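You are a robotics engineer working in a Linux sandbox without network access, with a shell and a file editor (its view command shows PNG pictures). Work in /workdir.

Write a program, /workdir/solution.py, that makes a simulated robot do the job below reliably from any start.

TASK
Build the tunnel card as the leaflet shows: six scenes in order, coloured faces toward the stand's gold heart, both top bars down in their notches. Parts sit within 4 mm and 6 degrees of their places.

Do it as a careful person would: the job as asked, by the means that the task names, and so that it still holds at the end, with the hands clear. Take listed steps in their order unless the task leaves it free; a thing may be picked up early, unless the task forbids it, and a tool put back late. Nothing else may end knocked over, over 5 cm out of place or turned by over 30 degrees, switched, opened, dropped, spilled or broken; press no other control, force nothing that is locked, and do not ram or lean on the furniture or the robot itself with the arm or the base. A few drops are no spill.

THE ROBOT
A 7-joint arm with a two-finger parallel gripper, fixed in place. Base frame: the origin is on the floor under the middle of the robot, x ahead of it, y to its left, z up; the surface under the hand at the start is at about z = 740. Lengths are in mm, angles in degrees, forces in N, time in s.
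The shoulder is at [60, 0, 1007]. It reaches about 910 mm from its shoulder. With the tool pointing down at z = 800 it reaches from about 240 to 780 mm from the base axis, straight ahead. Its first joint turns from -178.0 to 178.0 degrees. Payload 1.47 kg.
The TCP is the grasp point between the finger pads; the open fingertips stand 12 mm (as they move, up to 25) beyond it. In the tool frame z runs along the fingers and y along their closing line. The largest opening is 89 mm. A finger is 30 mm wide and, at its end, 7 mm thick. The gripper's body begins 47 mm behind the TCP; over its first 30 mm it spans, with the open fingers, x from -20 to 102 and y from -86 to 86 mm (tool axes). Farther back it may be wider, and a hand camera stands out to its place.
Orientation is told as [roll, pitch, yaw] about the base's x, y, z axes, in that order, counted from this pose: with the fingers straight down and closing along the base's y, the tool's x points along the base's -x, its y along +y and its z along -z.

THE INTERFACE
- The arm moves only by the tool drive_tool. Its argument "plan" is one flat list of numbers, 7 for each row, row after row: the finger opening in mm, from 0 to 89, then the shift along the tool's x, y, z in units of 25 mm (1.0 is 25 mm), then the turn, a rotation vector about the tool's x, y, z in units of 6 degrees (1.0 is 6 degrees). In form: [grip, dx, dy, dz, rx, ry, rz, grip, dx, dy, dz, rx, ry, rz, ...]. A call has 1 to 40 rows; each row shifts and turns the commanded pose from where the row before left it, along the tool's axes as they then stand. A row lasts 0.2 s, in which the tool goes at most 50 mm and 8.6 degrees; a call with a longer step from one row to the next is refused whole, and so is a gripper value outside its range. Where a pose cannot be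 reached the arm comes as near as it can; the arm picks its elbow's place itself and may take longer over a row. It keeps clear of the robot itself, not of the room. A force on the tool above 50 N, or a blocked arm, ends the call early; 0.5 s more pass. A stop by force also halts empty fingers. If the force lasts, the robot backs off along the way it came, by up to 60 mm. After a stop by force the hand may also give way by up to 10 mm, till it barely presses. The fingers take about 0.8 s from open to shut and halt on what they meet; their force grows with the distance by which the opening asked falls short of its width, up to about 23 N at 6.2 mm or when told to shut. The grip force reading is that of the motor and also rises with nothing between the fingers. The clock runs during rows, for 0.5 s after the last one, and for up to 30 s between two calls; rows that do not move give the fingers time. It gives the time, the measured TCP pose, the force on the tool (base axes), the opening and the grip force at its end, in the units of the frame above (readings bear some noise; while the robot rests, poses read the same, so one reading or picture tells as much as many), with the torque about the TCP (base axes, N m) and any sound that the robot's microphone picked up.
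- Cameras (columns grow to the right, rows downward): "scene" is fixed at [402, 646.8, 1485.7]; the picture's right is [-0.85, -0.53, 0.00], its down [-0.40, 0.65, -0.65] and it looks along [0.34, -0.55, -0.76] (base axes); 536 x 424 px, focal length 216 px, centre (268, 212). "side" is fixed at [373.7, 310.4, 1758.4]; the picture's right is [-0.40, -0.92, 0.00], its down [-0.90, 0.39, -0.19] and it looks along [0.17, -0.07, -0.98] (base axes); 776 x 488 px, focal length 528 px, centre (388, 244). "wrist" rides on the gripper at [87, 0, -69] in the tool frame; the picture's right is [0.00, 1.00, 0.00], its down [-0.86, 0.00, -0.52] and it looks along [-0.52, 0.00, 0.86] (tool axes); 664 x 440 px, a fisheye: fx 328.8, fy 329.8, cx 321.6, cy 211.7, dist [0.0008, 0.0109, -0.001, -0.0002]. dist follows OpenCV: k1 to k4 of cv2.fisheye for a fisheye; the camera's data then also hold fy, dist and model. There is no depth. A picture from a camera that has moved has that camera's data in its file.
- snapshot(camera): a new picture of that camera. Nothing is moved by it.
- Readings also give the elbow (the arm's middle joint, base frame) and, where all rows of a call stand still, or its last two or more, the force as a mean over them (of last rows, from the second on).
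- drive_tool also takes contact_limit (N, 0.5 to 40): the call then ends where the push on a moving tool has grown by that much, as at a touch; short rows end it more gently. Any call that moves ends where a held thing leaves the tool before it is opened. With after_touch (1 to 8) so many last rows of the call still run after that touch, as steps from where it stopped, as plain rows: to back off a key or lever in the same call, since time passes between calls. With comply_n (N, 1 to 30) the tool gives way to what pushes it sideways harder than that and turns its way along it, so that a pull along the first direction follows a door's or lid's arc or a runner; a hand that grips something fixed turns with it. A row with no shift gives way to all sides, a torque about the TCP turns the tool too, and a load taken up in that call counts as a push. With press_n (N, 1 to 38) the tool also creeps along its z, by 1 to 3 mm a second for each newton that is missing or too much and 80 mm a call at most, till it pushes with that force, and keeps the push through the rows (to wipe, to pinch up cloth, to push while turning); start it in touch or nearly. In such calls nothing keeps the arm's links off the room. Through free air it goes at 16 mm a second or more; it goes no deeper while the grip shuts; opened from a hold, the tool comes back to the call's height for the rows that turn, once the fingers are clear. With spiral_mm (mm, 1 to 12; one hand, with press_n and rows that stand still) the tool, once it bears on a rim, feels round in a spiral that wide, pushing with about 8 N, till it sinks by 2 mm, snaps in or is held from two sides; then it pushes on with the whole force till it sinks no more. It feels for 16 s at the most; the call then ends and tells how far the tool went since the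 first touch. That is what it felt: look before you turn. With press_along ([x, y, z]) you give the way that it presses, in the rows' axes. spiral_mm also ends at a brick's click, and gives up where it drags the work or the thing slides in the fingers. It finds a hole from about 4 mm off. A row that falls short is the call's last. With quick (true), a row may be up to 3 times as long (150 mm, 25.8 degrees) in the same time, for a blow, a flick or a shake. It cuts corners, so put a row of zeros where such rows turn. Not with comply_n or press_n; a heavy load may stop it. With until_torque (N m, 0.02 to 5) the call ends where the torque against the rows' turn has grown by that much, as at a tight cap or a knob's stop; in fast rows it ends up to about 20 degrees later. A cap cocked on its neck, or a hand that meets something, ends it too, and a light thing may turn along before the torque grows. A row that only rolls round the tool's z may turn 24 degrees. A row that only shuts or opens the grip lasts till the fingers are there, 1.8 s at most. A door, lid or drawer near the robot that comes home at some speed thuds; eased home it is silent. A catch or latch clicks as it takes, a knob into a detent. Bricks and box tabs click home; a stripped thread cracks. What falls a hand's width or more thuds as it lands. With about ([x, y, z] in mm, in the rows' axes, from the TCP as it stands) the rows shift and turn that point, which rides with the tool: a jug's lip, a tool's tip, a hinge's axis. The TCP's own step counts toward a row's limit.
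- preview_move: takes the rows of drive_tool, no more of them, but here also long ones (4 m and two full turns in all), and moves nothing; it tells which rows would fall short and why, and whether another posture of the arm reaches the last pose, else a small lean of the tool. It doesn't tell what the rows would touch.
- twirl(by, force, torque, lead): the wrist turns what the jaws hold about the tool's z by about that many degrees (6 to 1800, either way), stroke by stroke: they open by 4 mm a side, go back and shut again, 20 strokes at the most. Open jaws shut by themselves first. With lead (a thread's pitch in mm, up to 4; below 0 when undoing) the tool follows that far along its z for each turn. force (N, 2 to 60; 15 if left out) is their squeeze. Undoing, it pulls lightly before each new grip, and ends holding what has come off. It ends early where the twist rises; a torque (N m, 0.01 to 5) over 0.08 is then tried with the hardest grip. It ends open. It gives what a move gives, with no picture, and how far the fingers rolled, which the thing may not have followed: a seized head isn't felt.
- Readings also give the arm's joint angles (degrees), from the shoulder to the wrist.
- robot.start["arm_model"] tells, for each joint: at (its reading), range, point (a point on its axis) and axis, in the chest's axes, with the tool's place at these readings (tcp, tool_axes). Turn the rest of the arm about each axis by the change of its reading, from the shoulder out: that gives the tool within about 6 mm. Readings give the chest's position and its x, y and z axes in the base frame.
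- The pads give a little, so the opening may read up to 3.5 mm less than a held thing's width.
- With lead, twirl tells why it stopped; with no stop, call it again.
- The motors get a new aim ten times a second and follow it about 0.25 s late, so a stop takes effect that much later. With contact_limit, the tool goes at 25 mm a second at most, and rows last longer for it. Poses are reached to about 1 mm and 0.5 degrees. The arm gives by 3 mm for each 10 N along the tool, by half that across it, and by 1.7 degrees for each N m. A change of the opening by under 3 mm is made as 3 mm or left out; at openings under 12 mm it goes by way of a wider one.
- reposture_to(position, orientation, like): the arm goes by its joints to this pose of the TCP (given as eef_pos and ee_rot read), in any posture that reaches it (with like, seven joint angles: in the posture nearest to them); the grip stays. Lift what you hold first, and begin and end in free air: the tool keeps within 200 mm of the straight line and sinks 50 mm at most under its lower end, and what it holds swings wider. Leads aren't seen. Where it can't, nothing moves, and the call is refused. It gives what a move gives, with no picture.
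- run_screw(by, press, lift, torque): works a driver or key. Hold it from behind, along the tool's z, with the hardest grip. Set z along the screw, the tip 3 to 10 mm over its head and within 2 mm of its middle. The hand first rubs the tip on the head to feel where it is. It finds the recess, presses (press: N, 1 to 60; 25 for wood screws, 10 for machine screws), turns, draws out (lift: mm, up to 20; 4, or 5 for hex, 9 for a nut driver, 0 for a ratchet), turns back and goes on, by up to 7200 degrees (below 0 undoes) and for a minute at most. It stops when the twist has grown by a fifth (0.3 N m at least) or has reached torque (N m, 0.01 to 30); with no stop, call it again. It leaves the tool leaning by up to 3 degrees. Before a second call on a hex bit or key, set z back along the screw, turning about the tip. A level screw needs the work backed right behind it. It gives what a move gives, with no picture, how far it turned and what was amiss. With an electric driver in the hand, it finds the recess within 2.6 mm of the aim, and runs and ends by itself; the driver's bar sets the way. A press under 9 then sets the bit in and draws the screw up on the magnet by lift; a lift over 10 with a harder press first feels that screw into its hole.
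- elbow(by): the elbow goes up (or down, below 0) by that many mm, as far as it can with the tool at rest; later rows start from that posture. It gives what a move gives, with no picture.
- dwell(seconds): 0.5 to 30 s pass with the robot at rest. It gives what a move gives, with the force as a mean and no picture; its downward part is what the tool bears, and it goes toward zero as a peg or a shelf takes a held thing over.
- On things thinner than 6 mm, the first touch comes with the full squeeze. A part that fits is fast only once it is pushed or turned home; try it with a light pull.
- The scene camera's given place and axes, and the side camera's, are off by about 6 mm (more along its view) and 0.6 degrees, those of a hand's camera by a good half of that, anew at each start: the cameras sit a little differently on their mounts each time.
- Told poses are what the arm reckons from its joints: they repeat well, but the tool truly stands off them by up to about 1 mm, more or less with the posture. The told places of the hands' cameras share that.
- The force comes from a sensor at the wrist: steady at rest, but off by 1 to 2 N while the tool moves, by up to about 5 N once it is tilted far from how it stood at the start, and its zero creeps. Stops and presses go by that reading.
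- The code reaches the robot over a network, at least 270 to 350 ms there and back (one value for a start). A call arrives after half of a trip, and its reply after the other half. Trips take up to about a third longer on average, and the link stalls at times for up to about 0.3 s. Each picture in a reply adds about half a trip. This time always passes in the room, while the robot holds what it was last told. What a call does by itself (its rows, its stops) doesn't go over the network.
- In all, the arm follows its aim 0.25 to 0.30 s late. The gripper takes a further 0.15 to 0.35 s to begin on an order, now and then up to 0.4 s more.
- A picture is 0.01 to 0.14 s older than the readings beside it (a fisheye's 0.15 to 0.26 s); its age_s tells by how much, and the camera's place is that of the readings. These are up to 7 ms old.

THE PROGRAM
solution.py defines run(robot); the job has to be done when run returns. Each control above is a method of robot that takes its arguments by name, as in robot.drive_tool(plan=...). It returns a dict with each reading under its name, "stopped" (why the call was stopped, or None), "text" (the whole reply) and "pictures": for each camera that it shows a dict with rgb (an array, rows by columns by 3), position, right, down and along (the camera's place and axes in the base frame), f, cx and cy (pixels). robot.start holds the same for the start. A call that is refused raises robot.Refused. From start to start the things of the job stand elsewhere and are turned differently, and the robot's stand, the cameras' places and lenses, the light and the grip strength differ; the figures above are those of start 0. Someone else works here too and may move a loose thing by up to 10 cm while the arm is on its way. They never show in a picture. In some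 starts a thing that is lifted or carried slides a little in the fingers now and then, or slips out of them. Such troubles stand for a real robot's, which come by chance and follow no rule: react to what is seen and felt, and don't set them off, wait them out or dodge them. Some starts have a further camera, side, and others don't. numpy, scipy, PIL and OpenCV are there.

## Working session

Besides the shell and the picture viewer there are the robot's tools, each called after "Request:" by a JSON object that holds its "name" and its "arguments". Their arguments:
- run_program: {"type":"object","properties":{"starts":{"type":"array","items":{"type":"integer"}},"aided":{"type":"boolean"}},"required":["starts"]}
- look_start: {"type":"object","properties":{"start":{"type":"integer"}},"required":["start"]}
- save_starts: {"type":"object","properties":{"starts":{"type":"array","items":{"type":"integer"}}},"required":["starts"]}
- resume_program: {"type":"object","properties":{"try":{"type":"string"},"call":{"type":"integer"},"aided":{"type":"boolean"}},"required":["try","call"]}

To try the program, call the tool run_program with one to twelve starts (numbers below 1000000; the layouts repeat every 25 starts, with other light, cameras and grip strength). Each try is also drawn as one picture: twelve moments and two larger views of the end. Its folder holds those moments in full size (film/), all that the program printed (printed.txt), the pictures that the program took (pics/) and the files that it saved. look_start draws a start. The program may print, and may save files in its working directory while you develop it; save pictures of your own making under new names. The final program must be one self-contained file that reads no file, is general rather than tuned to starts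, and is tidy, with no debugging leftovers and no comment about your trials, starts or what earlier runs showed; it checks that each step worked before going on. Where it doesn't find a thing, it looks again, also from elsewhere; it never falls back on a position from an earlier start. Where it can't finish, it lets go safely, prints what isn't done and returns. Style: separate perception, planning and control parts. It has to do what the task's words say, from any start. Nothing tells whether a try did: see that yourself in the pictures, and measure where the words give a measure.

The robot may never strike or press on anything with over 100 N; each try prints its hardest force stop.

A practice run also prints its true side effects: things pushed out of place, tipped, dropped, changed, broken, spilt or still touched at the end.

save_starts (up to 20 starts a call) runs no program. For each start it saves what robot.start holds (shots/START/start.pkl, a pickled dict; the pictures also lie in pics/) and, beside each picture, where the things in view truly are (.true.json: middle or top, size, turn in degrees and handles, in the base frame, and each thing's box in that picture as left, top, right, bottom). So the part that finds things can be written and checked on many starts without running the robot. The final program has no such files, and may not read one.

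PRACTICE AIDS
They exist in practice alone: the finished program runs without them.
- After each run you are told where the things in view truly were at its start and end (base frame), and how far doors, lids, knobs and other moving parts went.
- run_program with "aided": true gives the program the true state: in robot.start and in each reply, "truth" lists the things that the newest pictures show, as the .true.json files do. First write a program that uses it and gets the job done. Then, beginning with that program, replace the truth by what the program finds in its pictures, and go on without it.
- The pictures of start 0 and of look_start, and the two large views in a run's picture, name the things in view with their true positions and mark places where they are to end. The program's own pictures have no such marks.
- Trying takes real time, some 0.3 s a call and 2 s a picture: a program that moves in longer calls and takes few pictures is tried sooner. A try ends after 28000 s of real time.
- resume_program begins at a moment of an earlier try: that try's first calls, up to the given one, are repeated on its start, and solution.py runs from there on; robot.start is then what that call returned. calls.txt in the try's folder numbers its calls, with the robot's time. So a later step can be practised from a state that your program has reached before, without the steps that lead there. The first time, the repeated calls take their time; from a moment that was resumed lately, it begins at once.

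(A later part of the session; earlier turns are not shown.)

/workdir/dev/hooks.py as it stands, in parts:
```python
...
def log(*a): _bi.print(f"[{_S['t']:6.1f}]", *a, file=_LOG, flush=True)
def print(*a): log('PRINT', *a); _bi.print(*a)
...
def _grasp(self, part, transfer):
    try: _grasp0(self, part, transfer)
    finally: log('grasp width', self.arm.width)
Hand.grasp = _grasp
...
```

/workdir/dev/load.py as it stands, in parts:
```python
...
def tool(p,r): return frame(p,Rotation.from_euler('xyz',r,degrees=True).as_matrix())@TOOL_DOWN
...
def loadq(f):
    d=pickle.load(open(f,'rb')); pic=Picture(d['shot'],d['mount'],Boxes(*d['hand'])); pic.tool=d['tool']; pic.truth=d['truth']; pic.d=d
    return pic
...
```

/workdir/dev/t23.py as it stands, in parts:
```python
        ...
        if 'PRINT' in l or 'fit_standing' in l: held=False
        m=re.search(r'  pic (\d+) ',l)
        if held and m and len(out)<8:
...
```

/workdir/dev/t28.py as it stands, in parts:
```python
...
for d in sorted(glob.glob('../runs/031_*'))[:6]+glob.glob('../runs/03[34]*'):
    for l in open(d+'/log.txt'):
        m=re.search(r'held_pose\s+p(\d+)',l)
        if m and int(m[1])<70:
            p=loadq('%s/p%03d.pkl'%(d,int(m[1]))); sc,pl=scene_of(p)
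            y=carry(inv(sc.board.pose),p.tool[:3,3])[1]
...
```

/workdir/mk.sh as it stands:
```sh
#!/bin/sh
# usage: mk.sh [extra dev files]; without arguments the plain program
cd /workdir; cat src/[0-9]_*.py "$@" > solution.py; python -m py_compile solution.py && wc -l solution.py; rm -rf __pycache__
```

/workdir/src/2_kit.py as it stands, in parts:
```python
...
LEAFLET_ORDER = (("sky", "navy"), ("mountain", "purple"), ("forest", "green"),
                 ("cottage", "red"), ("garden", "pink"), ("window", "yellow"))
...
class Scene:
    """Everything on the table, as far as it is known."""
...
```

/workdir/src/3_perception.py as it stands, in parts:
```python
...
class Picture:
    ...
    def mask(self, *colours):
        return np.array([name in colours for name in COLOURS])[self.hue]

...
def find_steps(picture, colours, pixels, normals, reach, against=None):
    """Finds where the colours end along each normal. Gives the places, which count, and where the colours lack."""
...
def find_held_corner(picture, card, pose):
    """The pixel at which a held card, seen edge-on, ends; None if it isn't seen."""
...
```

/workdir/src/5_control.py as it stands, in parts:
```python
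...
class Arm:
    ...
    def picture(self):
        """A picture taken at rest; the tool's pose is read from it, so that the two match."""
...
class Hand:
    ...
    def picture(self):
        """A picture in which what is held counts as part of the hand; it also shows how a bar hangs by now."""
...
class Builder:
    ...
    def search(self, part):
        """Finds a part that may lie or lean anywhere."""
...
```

```bash
cd /workdir/dev && cat > t33.py <<'EOF'
exec(open('load.py').read())
import re
def width(picture, card, pixel):
    rows=pixel[1]+np.arange(12,60,4.0); mask=picture.mask(*card.colours)
    col=int(round(pixel[0])); out=[]
    mids=np.c_[np.full(len(rows),pixel[0]),rows]
    ends=[]
    for side in (-1,1):
        n=np.tile([side*1.0,0],(len(rows),1))
        pl,found,_=find_steps(picture,card.colours,mids+5*n,n,5); ends.append(np.where(found,pl[:,0],np.nan))
    w=ends[1]-ends[0]
    return np.nanmedian(w) if np.isfinite(w).sum()>3 else np.nan
R=[]
for d in sorted(glob.glob('../runs/044_*')+glob.glob('../runs/035_*')):
    L=open(d+'/log.txt').read().splitlines(); ref=None; card=None; cur=[]; 
    for i,l in enumerate(L):
        m=re.search(r'choose_transfer\s+(\w+) card',l)
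        if m: card=[n for n,_ in LEAFLET_ORDER].index(m[1]); ref=None; head=l[l.index('at ['):][:70] if 'at [' in l else ''
        if 'grasp width' in l and card is not None:
            m2=re.search(r'pic (\d+) ',L[i+1]); ref=int(m2[1]) if m2 else None; cur=[]
        m=re.search(r'held_pose\s+p(\d+).*,([\d.]+)\]',l)
        if m and ref:
            def meas(n):
                p=loadq('%s/p%03d.pkl'%(d,n)); c=Scene().cards[card]; px=find_held_corner(p,c,p.tool@p.d['hold'])
                return np.nan if px is None else width(p,c,px)
            if not cur: cur=[meas(ref)]
            w=meas(int(m[1])); r=w/cur[0]; R.append(r)
            if not 0.9<r<1.1: print(d[8:],card,ref,m[1],round(cur[0],1),round(w,1),round(r,2),'px',m[2],head)
R=np.array(R); print(len(R),np.nanpercentile(R,[1,5,25,50,75,95,99]))
EOF
timeout 550 python t33.py 2>&1 | tail -90
```

```text
035_start157 5 88 97 11.5 9.5 0.83 px 1.2 at [-1.3 47.5] pick [608.  416.5 849.4  89.8  -0.  -15. ] -> hover 44 
035_start157 5 88 98 11.5 15.3 1.33 px 2.2 at [-1.3 47.5] pick [608.  416.5 849.4  89.8  -0.  -15. ] -> hover 44 
035_start157 5 109 110 11.2 12.5 1.12 px 0.1 at [ 0.  43.3] pick [562.  395.4 845.5  89.9   0.    0. ] -> hover 44 
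035_start157 5 109 111 11.2 13.1 1.17 px 0.3 at [ 0.  43.3] pick [562.  395.4 845.5  89.9   0.    0. ] -> hover 44 
035_start158 2 26 27 10.3 9.2 0.9 px 0.0 at [ 0.  43.3] pick [651.6  18.3 844.4  89.9  -0.   -0.2] -> hover 44 
035_start158 5 65 68 11.4 10.0 0.88 px 0.0 at [-1.3 47.5] pick [606.5 467.5 848.8  89.8  -0.1 -15. ] -> hover 44 
035_start159 0 10 11 11.2 6.8 0.61 px 2.6 at [ 0.  43.3] pick [507.1 114.1 844.4  89.8  -0.   -0.1] -> hover 44 
035_start159 0 13 14 11.2 8.2 0.73 px 0.1 at [ 0.  43.3] pick [507.1 114.2 844.4  89.6  -0.   -0.1] -> hover 44 
035_start159 0 13 15 11.2 7.5 0.67 px 0.3 at [ 0.  43.3] pick [507.1 114.2 844.4  89.6  -0.   -0.1] -> hover 44 
035_start159 0 13 16 11.2 8.5 0.75 px 0.2 at [ 0.  43.3] pick [507.1 114.2 844.4  89.6  -0.   -0.1] -> hover 44 
035_start159 2 29 30 10.6 7.5 0.71 px 0.5 at [ 0.  43.3] pick [552.5 114.  844.1  90.    0.   -0. ] -> hover 44 
035_start159 2 29 31 10.6 7.5 0.71 px 0.4 at [ 0.  43.3] pick [552.5 114.  844.1  90.    0.   -0. ] -> hover 44 
035_start159 2 29 32 10.6 8.9 0.84 px 0.1 at [ 0.  43.3] pick [552.5 114.  844.1  90.    0.   -0. ] -> hover 44 
035_start159 4 43 46 10.7 8.9 0.84 px 0.6 at [ 0.  43.3] pick [462.1 114.3 845.1  89.8   0.    0.1] -> hover 44 
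044_start161 0 10 11 7.0 5.7 0.8 px 0.1 at [ 0.  43.3] pick [507.7 116.1 845.1  89.9  -0.   -0.2] -> hover 44 
044_start161 0 10 12 7.0 5.7 0.82 px 0.1 at [ 0.  43.3] pick [507.7 116.1 845.1  89.9  -0.   -0.2] -> hover 44 
044_start161 2 24 25 8.4 5.2 0.62 px 4.3 at [ 0.  43.3] pick [552.4 116.3 845.1  90.    0.   -0.1] -> hover 44 
044_start161 2 27 28 8.3 7.2 0.87 px 0.3 at [ 0.  43.3] pick [552.6 117.2 844.9  89.9  -0.   -0.1] -> hover 44 
044_start161 5 48 49 9.2 8.1 0.87 px 2.6 at [-1.3 47.5] pick [507.5 567.4 849.9  89.9  -0.  -14.9] -> hover 44 
044_start162 2 24 25 nan nan nan px 0.1 at [ 0.  43.3] pick [701.9 -35.6 844.6  89.7  -0.   -0. ] -> hover 44 
044_start162 2 24 26 nan nan nan px 0.1 at [ 0.  43.3] pick [701.9 -35.6 844.6  89.7  -0.   -0. ] -> hover 44 
044_start162 2 24 27 nan nan nan px 0.0 at [ 0.  43.3] pick [701.9 -35.6 844.6  89.7  -0.   -0. ] -> hover 44 
044_start162 4 38 39 8.1 5.7 0.71 px 0.1 at [ 0.  43.3] pick [612.5 -35.2 844.6  90.   -0.   -0.1] -> hover 44 
044_start162 4 38 40 8.1 nan nan px 0.3 at [ 0.  43.3] pick [612.5 -35.2 844.6  90.   -0.   -0.1] -> hover 44 
044_start162 4 38 41 8.1 7.0 0.86 px 0.0 at [ 0.  43.3] pick [612.5 -35.2 844.6  90.   -0.   -0.1] -> hover 44 
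044_start162 5 45 46 6.0 6.7 1.12 px 0.3 at [13.8 51.5] pick [658.3 400.8 852.9  89.7  -0.1 -30. ] -> hover 44 
044_start163 0 10 11 12.8 9.9 0.78 px 0.2 at [ 0.  43.3] pick [506.2 -34.8 844.3  89.8   0.    0. ] -> hover 44 
044_start163 0 10 12 12.8 8.6 0.68 px 0.1 at [ 0.  43.3] pick [506.2 -34.8 844.3  89.8   0.    0. ] -> hover 44 
044_start163 0 10 13 12.8 8.9 0.7 px 0.3 at [ 0.  43.3] pick [506.2 -34.8 844.3  89.8   0.    0. ] -> hover 44 
044_start163 2 24 25 10.4 8.7 0.84 px 0.5 at [ 0.  43.3] pick [551.3 -34.9 844.4  89.6   0.    0.1] -> hover 44 
044_start163 2 24 26 10.4 8.6 0.82 px 0.4 at [ 0.  43.3] pick [551.3 -34.9 844.4  89.6   0.    0.1] -> hover 44 
044_start163 2 24 27 10.4 9.3 0.89 px 0.4 at [ 0.  43.3] pick [551.3 -34.9 844.4  89.6   0.    0.1] -> hover 44 
044_start163 3 31 32 12.3 10.5 0.86 px 0.7 at [ 0.  43.3] pick [551.5 415.4 844.8  89.9   0.    0.1] -> hover 44 
044_start163 3 31 33 12.3 9.8 0.8 px 1.5 at [ 0.  43.3] pick [551.5 415.4 844.8  89.9   0.    0.1] -> hover 44 
044_start163 3 31 34 12.3 10.1 0.82 px 1.0 at [ 0.  43.3] pick [551.5 415.4 844.8  89.9   0.    0.1] -> hover 44 
044_start163 4 38 40 11.4 9.8 0.86 px 0.7 at [ 0.  43.3] pick [461.6 -34.8 844.5  90.    0.   -0. ] -> hover 44 
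044_start163 4 38 41 11.4 9.8 0.86 px 1.0 at [ 0.  43.3] pick [461.6 -34.8 844.5  90.    0.   -0. ] -> hover 44 
044_start163 5 45 46 9.6 10.9 1.14 px 0.3 at [ 0.  43.3] pick [507.  415.  844.4  89.7   0.    0.1] -> hover 44 
044_start163 5 45 47 9.6 11.7 1.22 px 0.5 at [ 0.  43.3] pick [507.  415.  844.4  89.7   0.    0.1] -> hover 44 
044_start163 5 45 48 9.6 11.3 1.18 px 0.0 at [ 0.  43.3] pick [507.  415.  844.4  89.7   0.    0.1] -> hover 44 
044_start164 0 10 11 8.4 7.0 0.83 px 0.3 at [ 0.  43.3] pick [507.2 -35.6 844.7  89.9   0.    0.1] -> hover 44 
044_start164 3 31 33 8.7 7.7 0.89 px 1.0 at [ 0.  43.3] pick [552.2 414.6 845.1  89.9   0.    0.1] -> hover 44 
044_start164 5 45 47 7.6 8.4 1.11 px 0.6 at [ 0.  43.3] pick [507.7 414.7 845.   89.7   0.    0.1] -> hover 44 
044_start166 0 10 11 9.9 8.3 0.84 px 0.1 at [ 0.  43.3] pick [506.9  64.7 843.9  89.9  -0.   -0.1] -> hover 44 
044_start166 0 10 12 9.9 8.0 0.81 px 0.3 at [ 0.  43.3] pick [506.9  64.7 843.9  89.9  -0.   -0.1] -> hover 44 
044_start166 1 17 19 9.1 10.9 1.2 px 0.2 at [ 0.  43.3] pick [461.8 514.8 844.1  89.8   0.    0.1] -> hover 44 
044_start166 2 24 25 10.5 7.4 0.7 px 0.1 at [ 0.  43.3] pick [551.9  64.9 843.7  89.8  -0.   -0. ] -> hover 44 
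044_start166 2 24 27 10.5 9.4 0.89 px 0.5 at [ 0.  43.3] pick [551.9  64.9 843.7  89.8  -0.   -0. ] -> hover 44 
044_start166 5 45 46 13.3 11.6 0.87 px 0.8 at [14.4 43.3] pick [506.9 500.1 844.1  89.7  -0.   -0. ] -> hover 44 
044_start167 0 10 11 10.3 8.6 0.83 px 0.4 at [ 0.  43.3] pick [557.4  15.9 844.3  89.8  -0.   -0.3] -> hover 44 
044_start167 0 10 12 10.3 8.9 0.86 px 0.0 at [ 0.  43.3] pick [557.4  15.9 844.3  89.8  -0.   -0.3] -> hover 44 
044_start167 0 10 13 10.3 9.2 0.89 px 0.1 at [ 0.  43.3] pick [557.4  15.9 844.3  89.8  -0.   -0.3] -> hover 44 
044_start167 2 24 25 10.0 8.4 0.84 px 0.5 at [ 0.  43.3] pick [602.3  16.2 844.6  90.   -0.   -0.1] -> hover 44 
044_start167 5 55 58 13.3 11.6 0.87 px 4.3 at [14.4 43.3] pick [557.7 451.6 845.2  89.8  -0.   -0. ] -> hover 44 
044_start167 5 55 59 13.3 11.6 0.87 px 1.0 at [14.4 43.3] pick [557.7 451.6 845.2  89.8  -0.   -0. ] -> hover 44 
044_start167 5 55 60 13.3 11.5 0.87 px 0.6 at [14.4 43.3] pick [557.7 451.6 845.2  89.8  -0.   -0. ] -> hover 44 
044_start167 5 55 61 13.3 11.6 0.87 px 0.7 at [14.4 43.3] pick [557.7 451.6 845.2  89.8  -0.   -0. ] -> hover 44 
044_start167 5 55 62 13.3 11.5 0.86 px 0.0 at [14.4 43.3] pick [557.7 451.6 845.2  89.8  -0.   -0. ] -> hover 44 
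044_start167 5 55 63 13.3 11.4 0.86 px 1.0 at [14.4 43.3] pick [557.7 451.6 845.2  89.8  -0.   -0. ] -> hover 44 
044_start167 5 55 64 13.3 11.2 0.85 px 0.5 at [14.4 43.3] pick [557.7 451.6 845.2  89.8  -0.   -0. ] -> hover 44 
044_start167 5 55 65 13.3 10.9 0.82 px 0.0 at [14.4 43.3] pick [557.7 451.6 845.2  89.8  -0.   -0. ] -> hover 44 
044_start167 5 55 66 13.3 10.8 0.82 px 0.9 at [14.4 43.3] pick [557.7 451.6 845.2  89.8  -0.   -0. ] -> hover 44 
044_start167 5 55 67 13.3 10.8 0.81 px 0.1 at [14.4 43.3] pick [557.7 451.6 845.2  89.8  -0.   -0. ] -> hover 44 
044_start167 5 55 69 13.3 10.8 0.81 px 0.2 at [14.4 43.3] pick [557.7 451.6 845.2  89.8  -0.   -0. ] -> hover 44 
044_start167 5 55 70 13.3 10.7 0.81 px 0.0 at [14.4 43.3] pick [557.7 451.6 845.2  89.8  -0.   -0. ] -> hover 44 
044_start168 2 24 26 10.2 9.2 0.9 px 0.8 at [ 0.  43.3] pick [651.7  64.8 844.5  89.8  -0.   -0.1] -> hover 44 
044_start168 2 24 27 10.2 9.1 0.89 px 0.6 at [ 0.  43.3] pick [651.7  64.8 844.5  89.8  -0.   -0.1] -> hover 44 
044_start169 0 10 11 10.1 7.5 0.74 px 0.3 at [ 0.  43.3] pick [557.1  15.  844.4  89.8  -0.   -0.2] -> hover 44 
044_start169 0 10 12 10.1 7.3 0.72 px 0.0 at [ 0.  43.3] pick [557.1  15.  844.4  89.8  -0.   -0.2] -> hover 44 
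044_start169 0 10 13 10.1 7.8 0.77 px 0.4 at [ 0.  43.3] pick [557.1  15.  844.4  89.8  -0.   -0.2] -> hover 44 
044_start169 1 17 18 11.2 8.7 0.77 px 1.0 at [ 0.  43.3] pick [513.1 464.7 844.6  89.7   0.    0. ] -> hover 44 
044_start169 2 24 25 10.9 7.0 0.65 px 0.3 at [ 0.  43.3] pick [602.1  15.3 844.2  89.8  -0.   -0.1] -> hover 44 
044_start169 2 24 26 10.9 7.6 0.7 px 0.1 at [ 0.  43.3] pick [602.1  15.3 844.2  89.8  -0.   -0.1] -> hover 44 
044_start169 2 24 27 10.9 8.8 0.81 px 0.0 at [ 0.  43.3] pick [602.1  15.3 844.2  89.8  -0.   -0.1] -> hover 44 
044_start169 3 31 33 9.0 10.4 1.15 px 0.5 at [-1.3 47.5] pick [602.5 466.2 849.2  89.9  -0.  -15. ] -> hover 44 
044_start170 0 10 11 9.6 10.8 1.13 px 0.0 at [-2.4 43.6] pick [606.9  67.8 844.6  89.9  -0.  -15.1] -> hover 44 
044_start170 0 10 12 9.6 11.2 1.17 px 0.2 at [-2.4 43.6] pick [606.9  67.8 844.6  89.9  -0.  -15.1] -> hover 44 
044_start170 0 10 13 9.6 10.8 1.13 px 0.0 at [-2.4 43.6] pick [606.9  67.8 844.6  89.9  -0.  -15.1] -> hover 44 
044_start170 1 17 18 8.9 10.6 1.18 px 0.7 at [-1.3 47.5] pick [562.  516.7 848.6  89.8  -0.1 -15. ] -> hover 44 
044_start170 1 17 19 8.9 10.7 1.2 px 0.5 at [-1.3 47.5] pick [562.  516.7 848.6  89.8  -0.1 -15. ] -> hover 44 
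044_start170 1 17 20 8.9 10.3 1.15 px 0.2 at [-1.3 47.5] pick [562.  516.7 848.6  89.8  -0.1 -15. ] -> hover 44 
044_start170 2 24 25 11.2 9.7 0.87 px 0.6 at [ 0.  43.3] pick [651.9  65.8 844.3  90.    0.   -0. ] -> hover 44 
044_start170 3 31 32 6.4 5.6 0.89 px 0.2 at [16.1 54.8] pick [651.9 499.3 856.1  89.9  -0.1 -37. ] -> hover 44 
044_start171 2 26 27 11.6 13.8 1.19 px 0.4 at [ 0.  43.3] pick [651.1  64.8 844.3  89.8  -0.   -0.2] -> hover 44 
044_start171 2 26 28 11.6 12.9 1.11 px 0.2 at [ 0.  43.3] pick [651.1  64.8 844.3  89.8  -0.   -0.2] -> hover 44 
044_start171 2 26 29 11.6 12.8 1.1 px 0.1 at [ 0.  43.3] pick [651.1  64.8 844.3  89.8  -0.   -0.2] -> hover 44 
044_start171 3 46 48 7.9 9.0 1.14 px 0.6 at [16.1 54.8] pick [651.2 498.2 855.7  89.9  -0.1 -36.9] -> hover 44 
044_start171 4 53 55 12.5 nan nan px 0.0 at [ 0.  43.3] pick [561.   64.3 844.6  89.9   0.    0. ] -> hover 44 
044_start171 4 53 56 12.5 nan nan px 1.2 at [ 0.  43.3] pick [561.   64.3 844.6  89.9   0.    0. ] -> hover 44 
452 [0.65 0.76 0.92 0.98 1.03 1.12 1.21]
```

```bash
cd /workdir && ./mk.sh && wc -l solution.py && python -c "import ast;ast.parse(open('solution.py').read())" && grep -n "truth\|open(\|pickle\|imwrite\|\.save(" solution.py | head; grep -n "print(" solution.py
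```

```text
1846 solution.py
1846 solution.py
1812:            print(f"{subject}: {setback}")
1844:            print(f"Stopped early: {error!r}")
1846:    print("Not in its seat: " + ", ".join(missing) if missing else "The tunnel card is built.")
```

```bash
cd /workdir && sed -n 1,420p solution.py
```

```text
"""Builds the tunnel card: six scenes into the stand's grooves, then two bars into their notches.

The file has five parts: geometry, the kit, perception, planning and control.
Lengths are in mm, angles in degrees, and a pose is a 4 x 4 matrix.
"""
import heapq
from collections import namedtuple
from contextlib import suppress
from functools import partial
from itertools import islice, product, takewhile

import cv2
import numpy as np
from numpy.linalg import inv, norm
from scipy.optimize import least_squares, linear_sum_assignment
from scipy.spatial.transform import Rotation

# ======================================================================================
# Geometry
# ======================================================================================

X, Y, Z = np.eye(3)


def frame(position=(0, 0, 0), axes=np.eye(3)):
    pose = np.eye(4)
    pose[:3, :3], pose[:3, 3] = axes, position
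    return pose


def shift(x=0.0, y=0.0, z=0.0):
    return frame((x, y, z))


def turn(x=0.0, y=0.0, z=0.0):
    """The turn by a rotation vector."""
    return frame(axes=Rotation.from_rotvec((x, y, z), degrees=True).as_matrix())


def motion(six):
    """The pose made of a shift and a rotation vector."""
    return shift(*six[:3]) @ turn(*six[3:])


def rotation_vector(axes):
    return Rotation.from_matrix(axes).as_rotvec(degrees=True)


def difference(a, b):
    """Distance and angle between two poses."""
    return norm(a[:3, 3] - b[:3, 3]), norm(rotation_vector(a[:3, :3].T @ b[:3, :3]))


def carry(pose, points):
    return np.asarray(points, float) @ pose[:3, :3].T + pose[:3, 3]


def unit(vectors):
    return vectors / (norm(vectors, axis=-1, keepdims=True) + 1e-12)


def angle_between(a, b):
    return np.degrees(np.arccos(np.clip(unit(a) @ unit(b), -1, 1)))


def bearing(vector):
    return np.degrees(np.arctan2(vector[1], vector[0]))


def raised(pose, height):
    return shift(z=height) @ pose


def halfway(a, b):
    return shift(*(b - a)[:3, 3] / 2) @ a @ turn(*rotation_vector(a[:3, :3].T @ b[:3, :3]) / 2)


def interpolate(start, goal, step, angle):
    """Evenly spaced poses after start, up to and including goal."""
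    way = goal[:3, 3] - start[:3, 3]
    spin = rotation_vector(start[:3, :3].T @ goal[:3, :3])
    count = int(max(1, np.ceil(norm(way) / step), np.ceil(norm(spin) / angle)))
    return [shift(*way * part) @ start @ turn(*spin * part) for part in np.arange(1, count + 1) / count]


class Boxes:
    """A shape made of oriented boxes."""

    def __init__(self, centre, axes, half):
        self.centre, self.axes, self.half = centre, axes, half

    @classmethod
    def spanning(cls, *spans):
        """From rows of (x0, x1, y0, y1, z0, z1)."""
        ends = np.array(spans, float).reshape(-1, 3, 2)
        return cls(ends.mean(2), np.tile(np.eye(3), (len(ends), 1, 1)), np.ptp(ends, axis=2) / 2)

    @classmethod
    def joined(cls, shapes):
        shapes = list(shapes) or [cls.spanning()]
        return cls(*(np.concatenate([getattr(shape, name) for shape in shapes])
                     for name in ("centre", "axes", "half")))

    def __add__(self, other):
        return Boxes.joined([self, other])

    def placed(self, pose):
        return Boxes(carry(pose, self.centre), pose[:3, :3] @ self.axes, self.half)

    def heights(self):
        """Lowest and highest z."""
        extent = (np.abs(self.axes[:, 2]) * self.half).sum(1)
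        return (self.centre[:, 2] - extent).min(), (self.centre[:, 2] + extent).max()

    def gap(self, other):
        """Least distance to another shape, by separating axes; negative where they overlap."""
        offset = other.centre[None] - self.centre[:, None]
        rough = np.abs(np.einsum("mnk,nkj->mnj", offset, other.axes)) - other.half
        rough = rough.max(2) - norm(self.half, axis=1)[:, None]
        i, j = np.nonzero(rough < 20)
        if not len(i):
            return 20.0
        mine, theirs = self.axes[i].transpose(0, 2, 1), other.axes[j].transpose(0, 2, 1)
        crossed = np.cross(mine[:, :, None], theirs[:, None]).reshape(-1, 9, 3)
        tests = unit(np.concatenate([mine, theirs, crossed + 1e-6 * mine[:, :1]], axis=1))
        apart = (np.abs(tests @ offset[i, j, :, None]) - np.abs(tests @ self.axes[i]) @ self.half[i, :, None]
                 - np.abs(tests @ other.axes[j]) @ other.half[j, :, None])
        return min(20.0, apart.max(1).min())

    def crossed(self, eye, points, margin=0.0, beyond=False):
        """Which lines of sight to these points (or on beyond them) meet the shape."""
        met = np.zeros(len(points), bool)
        for centre, axes, half in zip(self.centre, self.axes, self.half + margin):
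            origin, ways = (eye - centre) @ axes, (points - eye) @ axes + 1e-9
            near, far = (-half - origin) / ways, (half - origin) / ways
            enters, leaves = np.minimum(near, far).max(1), np.maximum(near, far).min(1)
            met |= (leaves > np.maximum(enters, 0)) & (beyond | (enters < 1))
        return met

    def edge_samples(self, spacing):
        """Points along all edges, and the edges' directions."""
        points, directions = [], []
        for centre, axes, half in zip(self.centre, self.axes, self.half):
            for k, a, b in product(range(3), (-1, 1), (-1, 1)):
                count = min(int((2 * half[k] - 4) // spacing) + 1, 45)
                if count > 0:
                    local = np.tile(np.roll([0, a, b], k) * half, (count, 1))
                    local[:, k] = ((np.arange(count) + 0.5) / count * 2 - 1) * (half[k] - 1)
                    points.append(centre + local @ axes.T)
                    directions.append(np.tile(axes[:, k], (count, 1)))
        return np.vstack(points), np.vstack(directions)


# ======================================================================================
# The kit and the hand
# ======================================================================================

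TABLE_HEIGHT = 740.0
BOARD_THICKNESS = 9.0
BOARD_HALF = np.array([165.0, 380.0])
TABLE_FRONT = -190.0                      # along the board's x, which points away from the robot
RAIL_HEIGHT = 16.0
RACKS = (-225.0, 225.0)                   # along the board's y
RACK_SLOTS = (-10.0, 35.0, 80.0)          # along the board's x
BAR_HOLDERS = ((-85.0, -88.0), (-85.0, 88.0))
BOARD_LABEL = Boxes.spanning((-164, -124, 247, 369, -1, 1))

STAND_FLOOR, STAND_WALL = 22.0, 52.0      # heights; the stand's x points away from its heart
GROOVE_PITCH = 22.0
HEART = np.array([-74.0, 0.0, 13.0])
NOTCH_OFFSET = 45.0
CARD_SIZE, BAR_SIZE = (144.0, 105.0, 2.0), (136.0, 32.0, 6.0)
BAR_ABOVE_CARDS = 13.0
WOOD = ("timber", "walnut")
LEAFLET_ORDER = (("sky", "navy"), ("mountain", "purple"), ("forest", "green"),
                 ("cottage", "red"), ("garden", "pink"), ("window", "yellow"))

# A plate's x runs along its long side, its y to its top edge, its z out of its coloured face.
FACING_FRONT = frame(axes=np.column_stack([-Y, Z, -X]))


class Body:
    """A rigid thing: its shape, the colours it shows and where it is believed to be."""

    def __init__(self, name, shape, colours, pose=None):
        self.name, self.shape, self.colours, self.pose = name, shape, colours, pose
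        self.edges = shape.edge_samples(4.0)

    @property
    def boxes(self):
        return self.shape.placed(self.pose)

    def colours_from(self, eye):
        """The colours it shows to an eye given in its own frame."""
        return self.colours

    def solid_points(self):
        """Points sure to be material."""
        return self.edges[0][::12]


class Plate(Body):
    """A scene card or a top bar, with its seat in the stand's frame."""

    def __init__(self, name, size, colours, seat):
        self.half = np.array(size) / 2
        super().__init__(name, Boxes.spanning(np.outer(self.half, (-1, 1))), colours)
        self.is_card = size == CARD_SIZE
        self.seat = seat
        self.seated = False       # put into its seat, so that it goes along with the stand
        self.verified = False     # and seen there
        if not self.is_card:
            # A bar's notches are flared, so that its lower edge is straight only at the teeth between them.
            x, y, _ = self.edges[0].T
            straight = (y > 0.5 - self.half[1]) | (np.abs(x - GROOVE_PITCH * np.round(x / GROOVE_PITCH)) < 3.5)
            self.edges = tuple(values[straight] for values in self.edges)

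    def colours_from(self, eye):
        return self.colours + (("grey",) if self.is_card and eye[2] < 0 else ())

    def standing(self, place):
        """Its pose upright on a place, facing that place's -x."""
        return place @ shift(z=self.half[1]) @ FACING_FRONT

    def solid_points(self):
        """Points sure to be material: a card's frame, or a bar's back."""
        w, h = self.half[:2]
        rows = (h - 11, h - 17, 4 - h, 14 - h) if self.is_card else (h - 3, h - 11, h - 18)
        points = [(u, v, 0) for u in np.linspace(3 - w, w - 3, 11) for v in rows]
        return np.array(points + [(u, v, 0) for u in (3 - w, w - 3) for v in np.linspace(3 - h, h - 3, 7)])

    def notch_points(self):
        """Points inside its notches."""
        if self.is_card:
            return np.array([(side * NOTCH_OFFSET + u, self.half[1] - v, 0)
                             for side, u, v in product((-1, 1), (-1.5, 0, 1.5), (2, 3.5, 5))])
        return np.array([((k - 2.5) * GROOVE_PITCH, v - self.half[1], 0) for k in range(6) for v in (1.5, 3)])


class Scene:
    """Everything on the table, as far as it is known."""

    def __init__(self):
        (depth, length), top = BOARD_HALF, -BOARD_THICKNESS
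        wood = WOOD + ("grey",)
        self.board = Body("board", Boxes.spanning((-depth, depth, -length, length, top, 0)), ("teal",))
        rails = [(-27.5, 97.5, y + side - 7, y + side + 7, 0, RAIL_HEIGHT) for y in RACKS for side in (-45, 45)]
        holders = [(x + a - 3, x + a + 3, y + b - 8, y + b + 8, 0, 12)
                   for (x, y), a, b in product(BAR_HOLDERS, (-6.3, 6.3), (-44, 44))]
        self.fixtures = Body("racks", Boxes.spanning(*rails, *holders), wood)
        self.stand = Body("stand", Boxes.spanning((-74, 74, -84, 84, 0, STAND_FLOOR),
                                                  (-74, 74, 66, 84, STAND_FLOOR, STAND_WALL),
                                                  (-74, 74, -84, -66, STAND_FLOOR, STAND_WALL)), wood)
        card_top = STAND_FLOOR + CARD_SIZE[1]
        self.cards = [Plate(name + " card", CARD_SIZE, (colour,),
                            shift((2.5 - k) * GROOVE_PITCH, 0, card_top - CARD_SIZE[1] / 2) @ FACING_FRONT)
                      for k, (name, colour) in enumerate(LEAFLET_ORDER)]
        self.bars = [Plate(name + " bar", BAR_SIZE, WOOD,
                           shift(0, side * NOTCH_OFFSET, card_top + BAR_ABOVE_CARDS - BAR_SIZE[1] / 2)
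                           @ turn(z=90) @ FACING_FRONT)
                     for name, side in (("right", -1), ("left", 1))]
        self.parts = self.cards + self.bars
        self.table = Boxes.spanning((TABLE_FRONT, 600, -900, 900, top - 40, top))
        # The hand stays in front of the leaflet, which leans back behind the board, and near the board's ends.
        leaflet = Boxes.spanning((0, 200, -320, 320, 0, 300)).placed(shift(depth + 22, 0, top) @ turn(y=19))
        self.bounds = leaflet + Boxes.spanning((-400, 600, -900, -length - 150, -50, 600),
                                               (-400, 600, length + 290, 900, -50, 600))

    @property
    def level(self):
        """Height of the board's top."""
        return self.board.pose[2, 3]

    def set_board(self, pose):
        self.board.pose = self.fixtures.pose = pose

    def slots(self):
        return [self.cards[0].standing(self.board.pose @ shift(x, y)) for x, y in product(RACK_SLOTS, RACKS)]

    def lay_out(self):
        """Assumes the kit as it comes: the bars in their holders, a card in each slot."""
        for card, slot in zip(self.cards, self.slots()):
            card.pose = slot
        for bar, holder in zip(self.bars, BAR_HOLDERS):
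            bar.pose = bar.standing(self.board.pose @ shift(*holder))

    def set_stand(self, pose):
        """Seated parts go along with the stand."""
        for part in self.parts:
            if part.seated:
                part.pose = pose @ inv(self.stand.pose) @ part.pose
        self.stand.pose = pose

    def things(self, without=()):
        """The boxes of all that stands on the board."""
        return Boxes.joined(body.boxes for body in [self.fixtures, self.stand] + self.parts
                            if body.pose is not None and body not in without)

    def obstacles(self, without=()):
        return self.things(without) + (self.board.shape + self.table + self.bounds).placed(self.board.pose)


TOOL_DOWN = frame(axes=np.diag([-1.0, 1.0, -1.0]))


def fingertip(opening):
    """How far the fingertips stand beyond the TCP: the fingers swing on links of 55 mm."""
    return np.sqrt(55.0 ** 2 - (opening / 2 - 8.2) ** 2) - 29.7


def finger_shape(opening):
    """Pads, ribs and links of both fingers in the tool frame."""
    # Half width; from and to outward of the pad's face; from and to along z from the tip.
    pieces = ((16, 0, 6.5, -42, 0), (8, 6.5, 13.5, -45, -10), (19, 3, 20, -100, -39),
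              (8, 20, 33, -70, -51), (8, 33, 52, -110, -58))
    face, tip = opening / 2, fingertip(opening)
    return Boxes.spanning(*[(-width, width, side * (face + a), side * (face + b), tip + c, tip + d)
                            for width, a, b, c, d in pieces for side in (-1, 1)])


def between_fingers(opening):
    return Boxes.spanning((-16, 16, -opening / 2, opening / 2, fingertip(opening) - 42, fingertip(opening)))


GRIPPER_BODY = Boxes.spanning((-38, 38, -54, 54, -150, -47))
CAMERA_AND_WRIST = Boxes.spanning((38, 104, -26, 26, -110, -47), (-52, 52, -52, 52, -280, -150))


def hand_shape(opening):
    return finger_shape(opening) + GRIPPER_BODY + CAMERA_AND_WRIST


# ======================================================================================
# Perception
# ======================================================================================

# Hues as (log red/green, log blue/green), counted from the board's teal to cancel the light's cast.
HUES = (("teal", 0.02, -0.01), ("grey", 0.39, -0.03), ("timber", 0.60, -0.32), ("timber", 0.74, -0.20),
        ("navy", 0.15, 0.41), ("purple", 0.56, 0.41), ("green", -0.26, -0.25), ("red", 1.15, -0.03),
        ("pink", 0.77, 0.15), ("yellow", 0.40, -0.47))
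COLOURS = [name for name, _, _ in HUES] + ["walnut"]      # walnut is timber darker than DARK
DARK = -0.32
TYPICAL_TEAL = np.array([-0.37, 0.03, 4.85], np.float32)

Edges = namedtuple("Edges", "picture points pixels normals missed")
Fit = namedtuple("Fit", "pose hits misses doubt")


class Picture:
    """A picture with its camera, and each pixel's colour class."""

    def __init__(self, shot, mount=np.eye(4), hand=None):
        axes = np.column_stack([shot["right"], shot["down"], shot["along"]])
        self.told = frame(shot["position"], Rotation.from_matrix(axes).as_matrix())
        self.pose = self.told @ mount
        self.focal = np.array([shot["f"], shot.get("fy", shot["f"])])
        self.centre = np.array([shot["cx"], shot["cy"]])
        self.lens = np.r_[1.0, shot["dist"]] if shot.get("model") == "fisheye" else None
        self.hand = hand or Boxes.spanning()
        self.rgb = np.asarray(shot["rgb"], np.float32)
        self.size = np.array(self.rgb.shape[1::-1])
        logs = np.log(cv2.GaussianBlur(self.rgb, (0, 0), 0.8) + 8)
        tone = np.dstack([logs[..., 0] - logs[..., 1], logs[..., 2] - logs[..., 1], logs.mean(2)])
        teal = (tone[..., 0] < -0.24) & (np.abs(tone[..., 1]) < 0.17)
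        tone -= np.median(tone[teal], axis=0) if teal.sum() > 1500 else TYPICAL_TEAL
        self.hue = np.argmin([(tone[..., 0] - a) ** 2 + (tone[..., 1] - b) ** 2 for _, a, b in HUES], axis=0)
        self.brightness = tone[..., 2].copy()
        self.hue[self.mask("timber") & (self.brightness < DARK)] = COLOURS.index("walnut")

    @property
    def eye(self):
        return self.pose[:3, 3]

    def mask(self, *colours):
        return np.array([name in colours for name in COLOURS])[self.hue]

    def _bend(self, angle):
        return angle * np.polynomial.polynomial.polyval(angle ** 2, self.lens)

    def project(self, points, camera=None):
        camera = self.pose if camera is None else camera
        local = (points - camera[:3, 3]) @ camera[:3, :3]
        if self.lens is None:
            return local[..., :2] / local[..., 2:] * self.focal + self.centre
        radius = norm(local[..., :2], axis=-1, keepdims=True) + 1e-9
        return local[..., :2] / radius * self._bend(np.arctan2(radius, local[..., 2:])) * self.focal + self.centre

    def rays(self, pixels):
        flat = (pixels - self.centre) / self.focal
        if self.lens is None:
            return unit(np.c_[flat, np.ones(len(flat))]) @ self.pose[:3, :3].T
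        angles = np.linspace(0, 1.6, 200)
        angle = np.interp(norm(flat, axis=1), self._bend(angles), angles)
        return np.c_[unit(flat) * np.sin(angle)[:, None], np.cos(angle)] @ self.pose[:3, :3].T

    def on_level(self, pixels, height):
        """Where the pixels' rays come down to a height."""
        rays = self.rays(pixels)
        return self.eye + rays * (height - self.eye[2]) / np.minimum(rays[:, 2:], -0.05)

    def holds(self, pixels, border=8):
        inside = ((pixels > border) & (pixels < self.size - border)).all(-1)
        return inside if self.lens is None else inside & (norm((pixels - self.centre) / self.focal, axis=-1) < 1.0)

    def sees(self, points, screens):
        return self.holds(self.project(points)) & ~(screens + self.hand).crossed(self.eye, points, margin=2.5)

    def share(self, mask, points, screens):
        """How many of the points that are in sight lie on the mask, and how many are in sight."""
        seen = points[self.sees(points, screens)]
        return np.array([sample(mask, self.project(seen)).sum() if len(seen) else 0.0, len(seen)])


def sample(image, pixels):
    grid = pixels.reshape(-1, pixels.shape[-2], 2).astype(np.float32)
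    values = cv2.remap(image.astype(np.float32, copy=False), grid, None, cv2.INTER_LINEAR)
    return values.reshape(pixels.shape[:-1] + image.shape[2:])


def pixels_of(mask):
```

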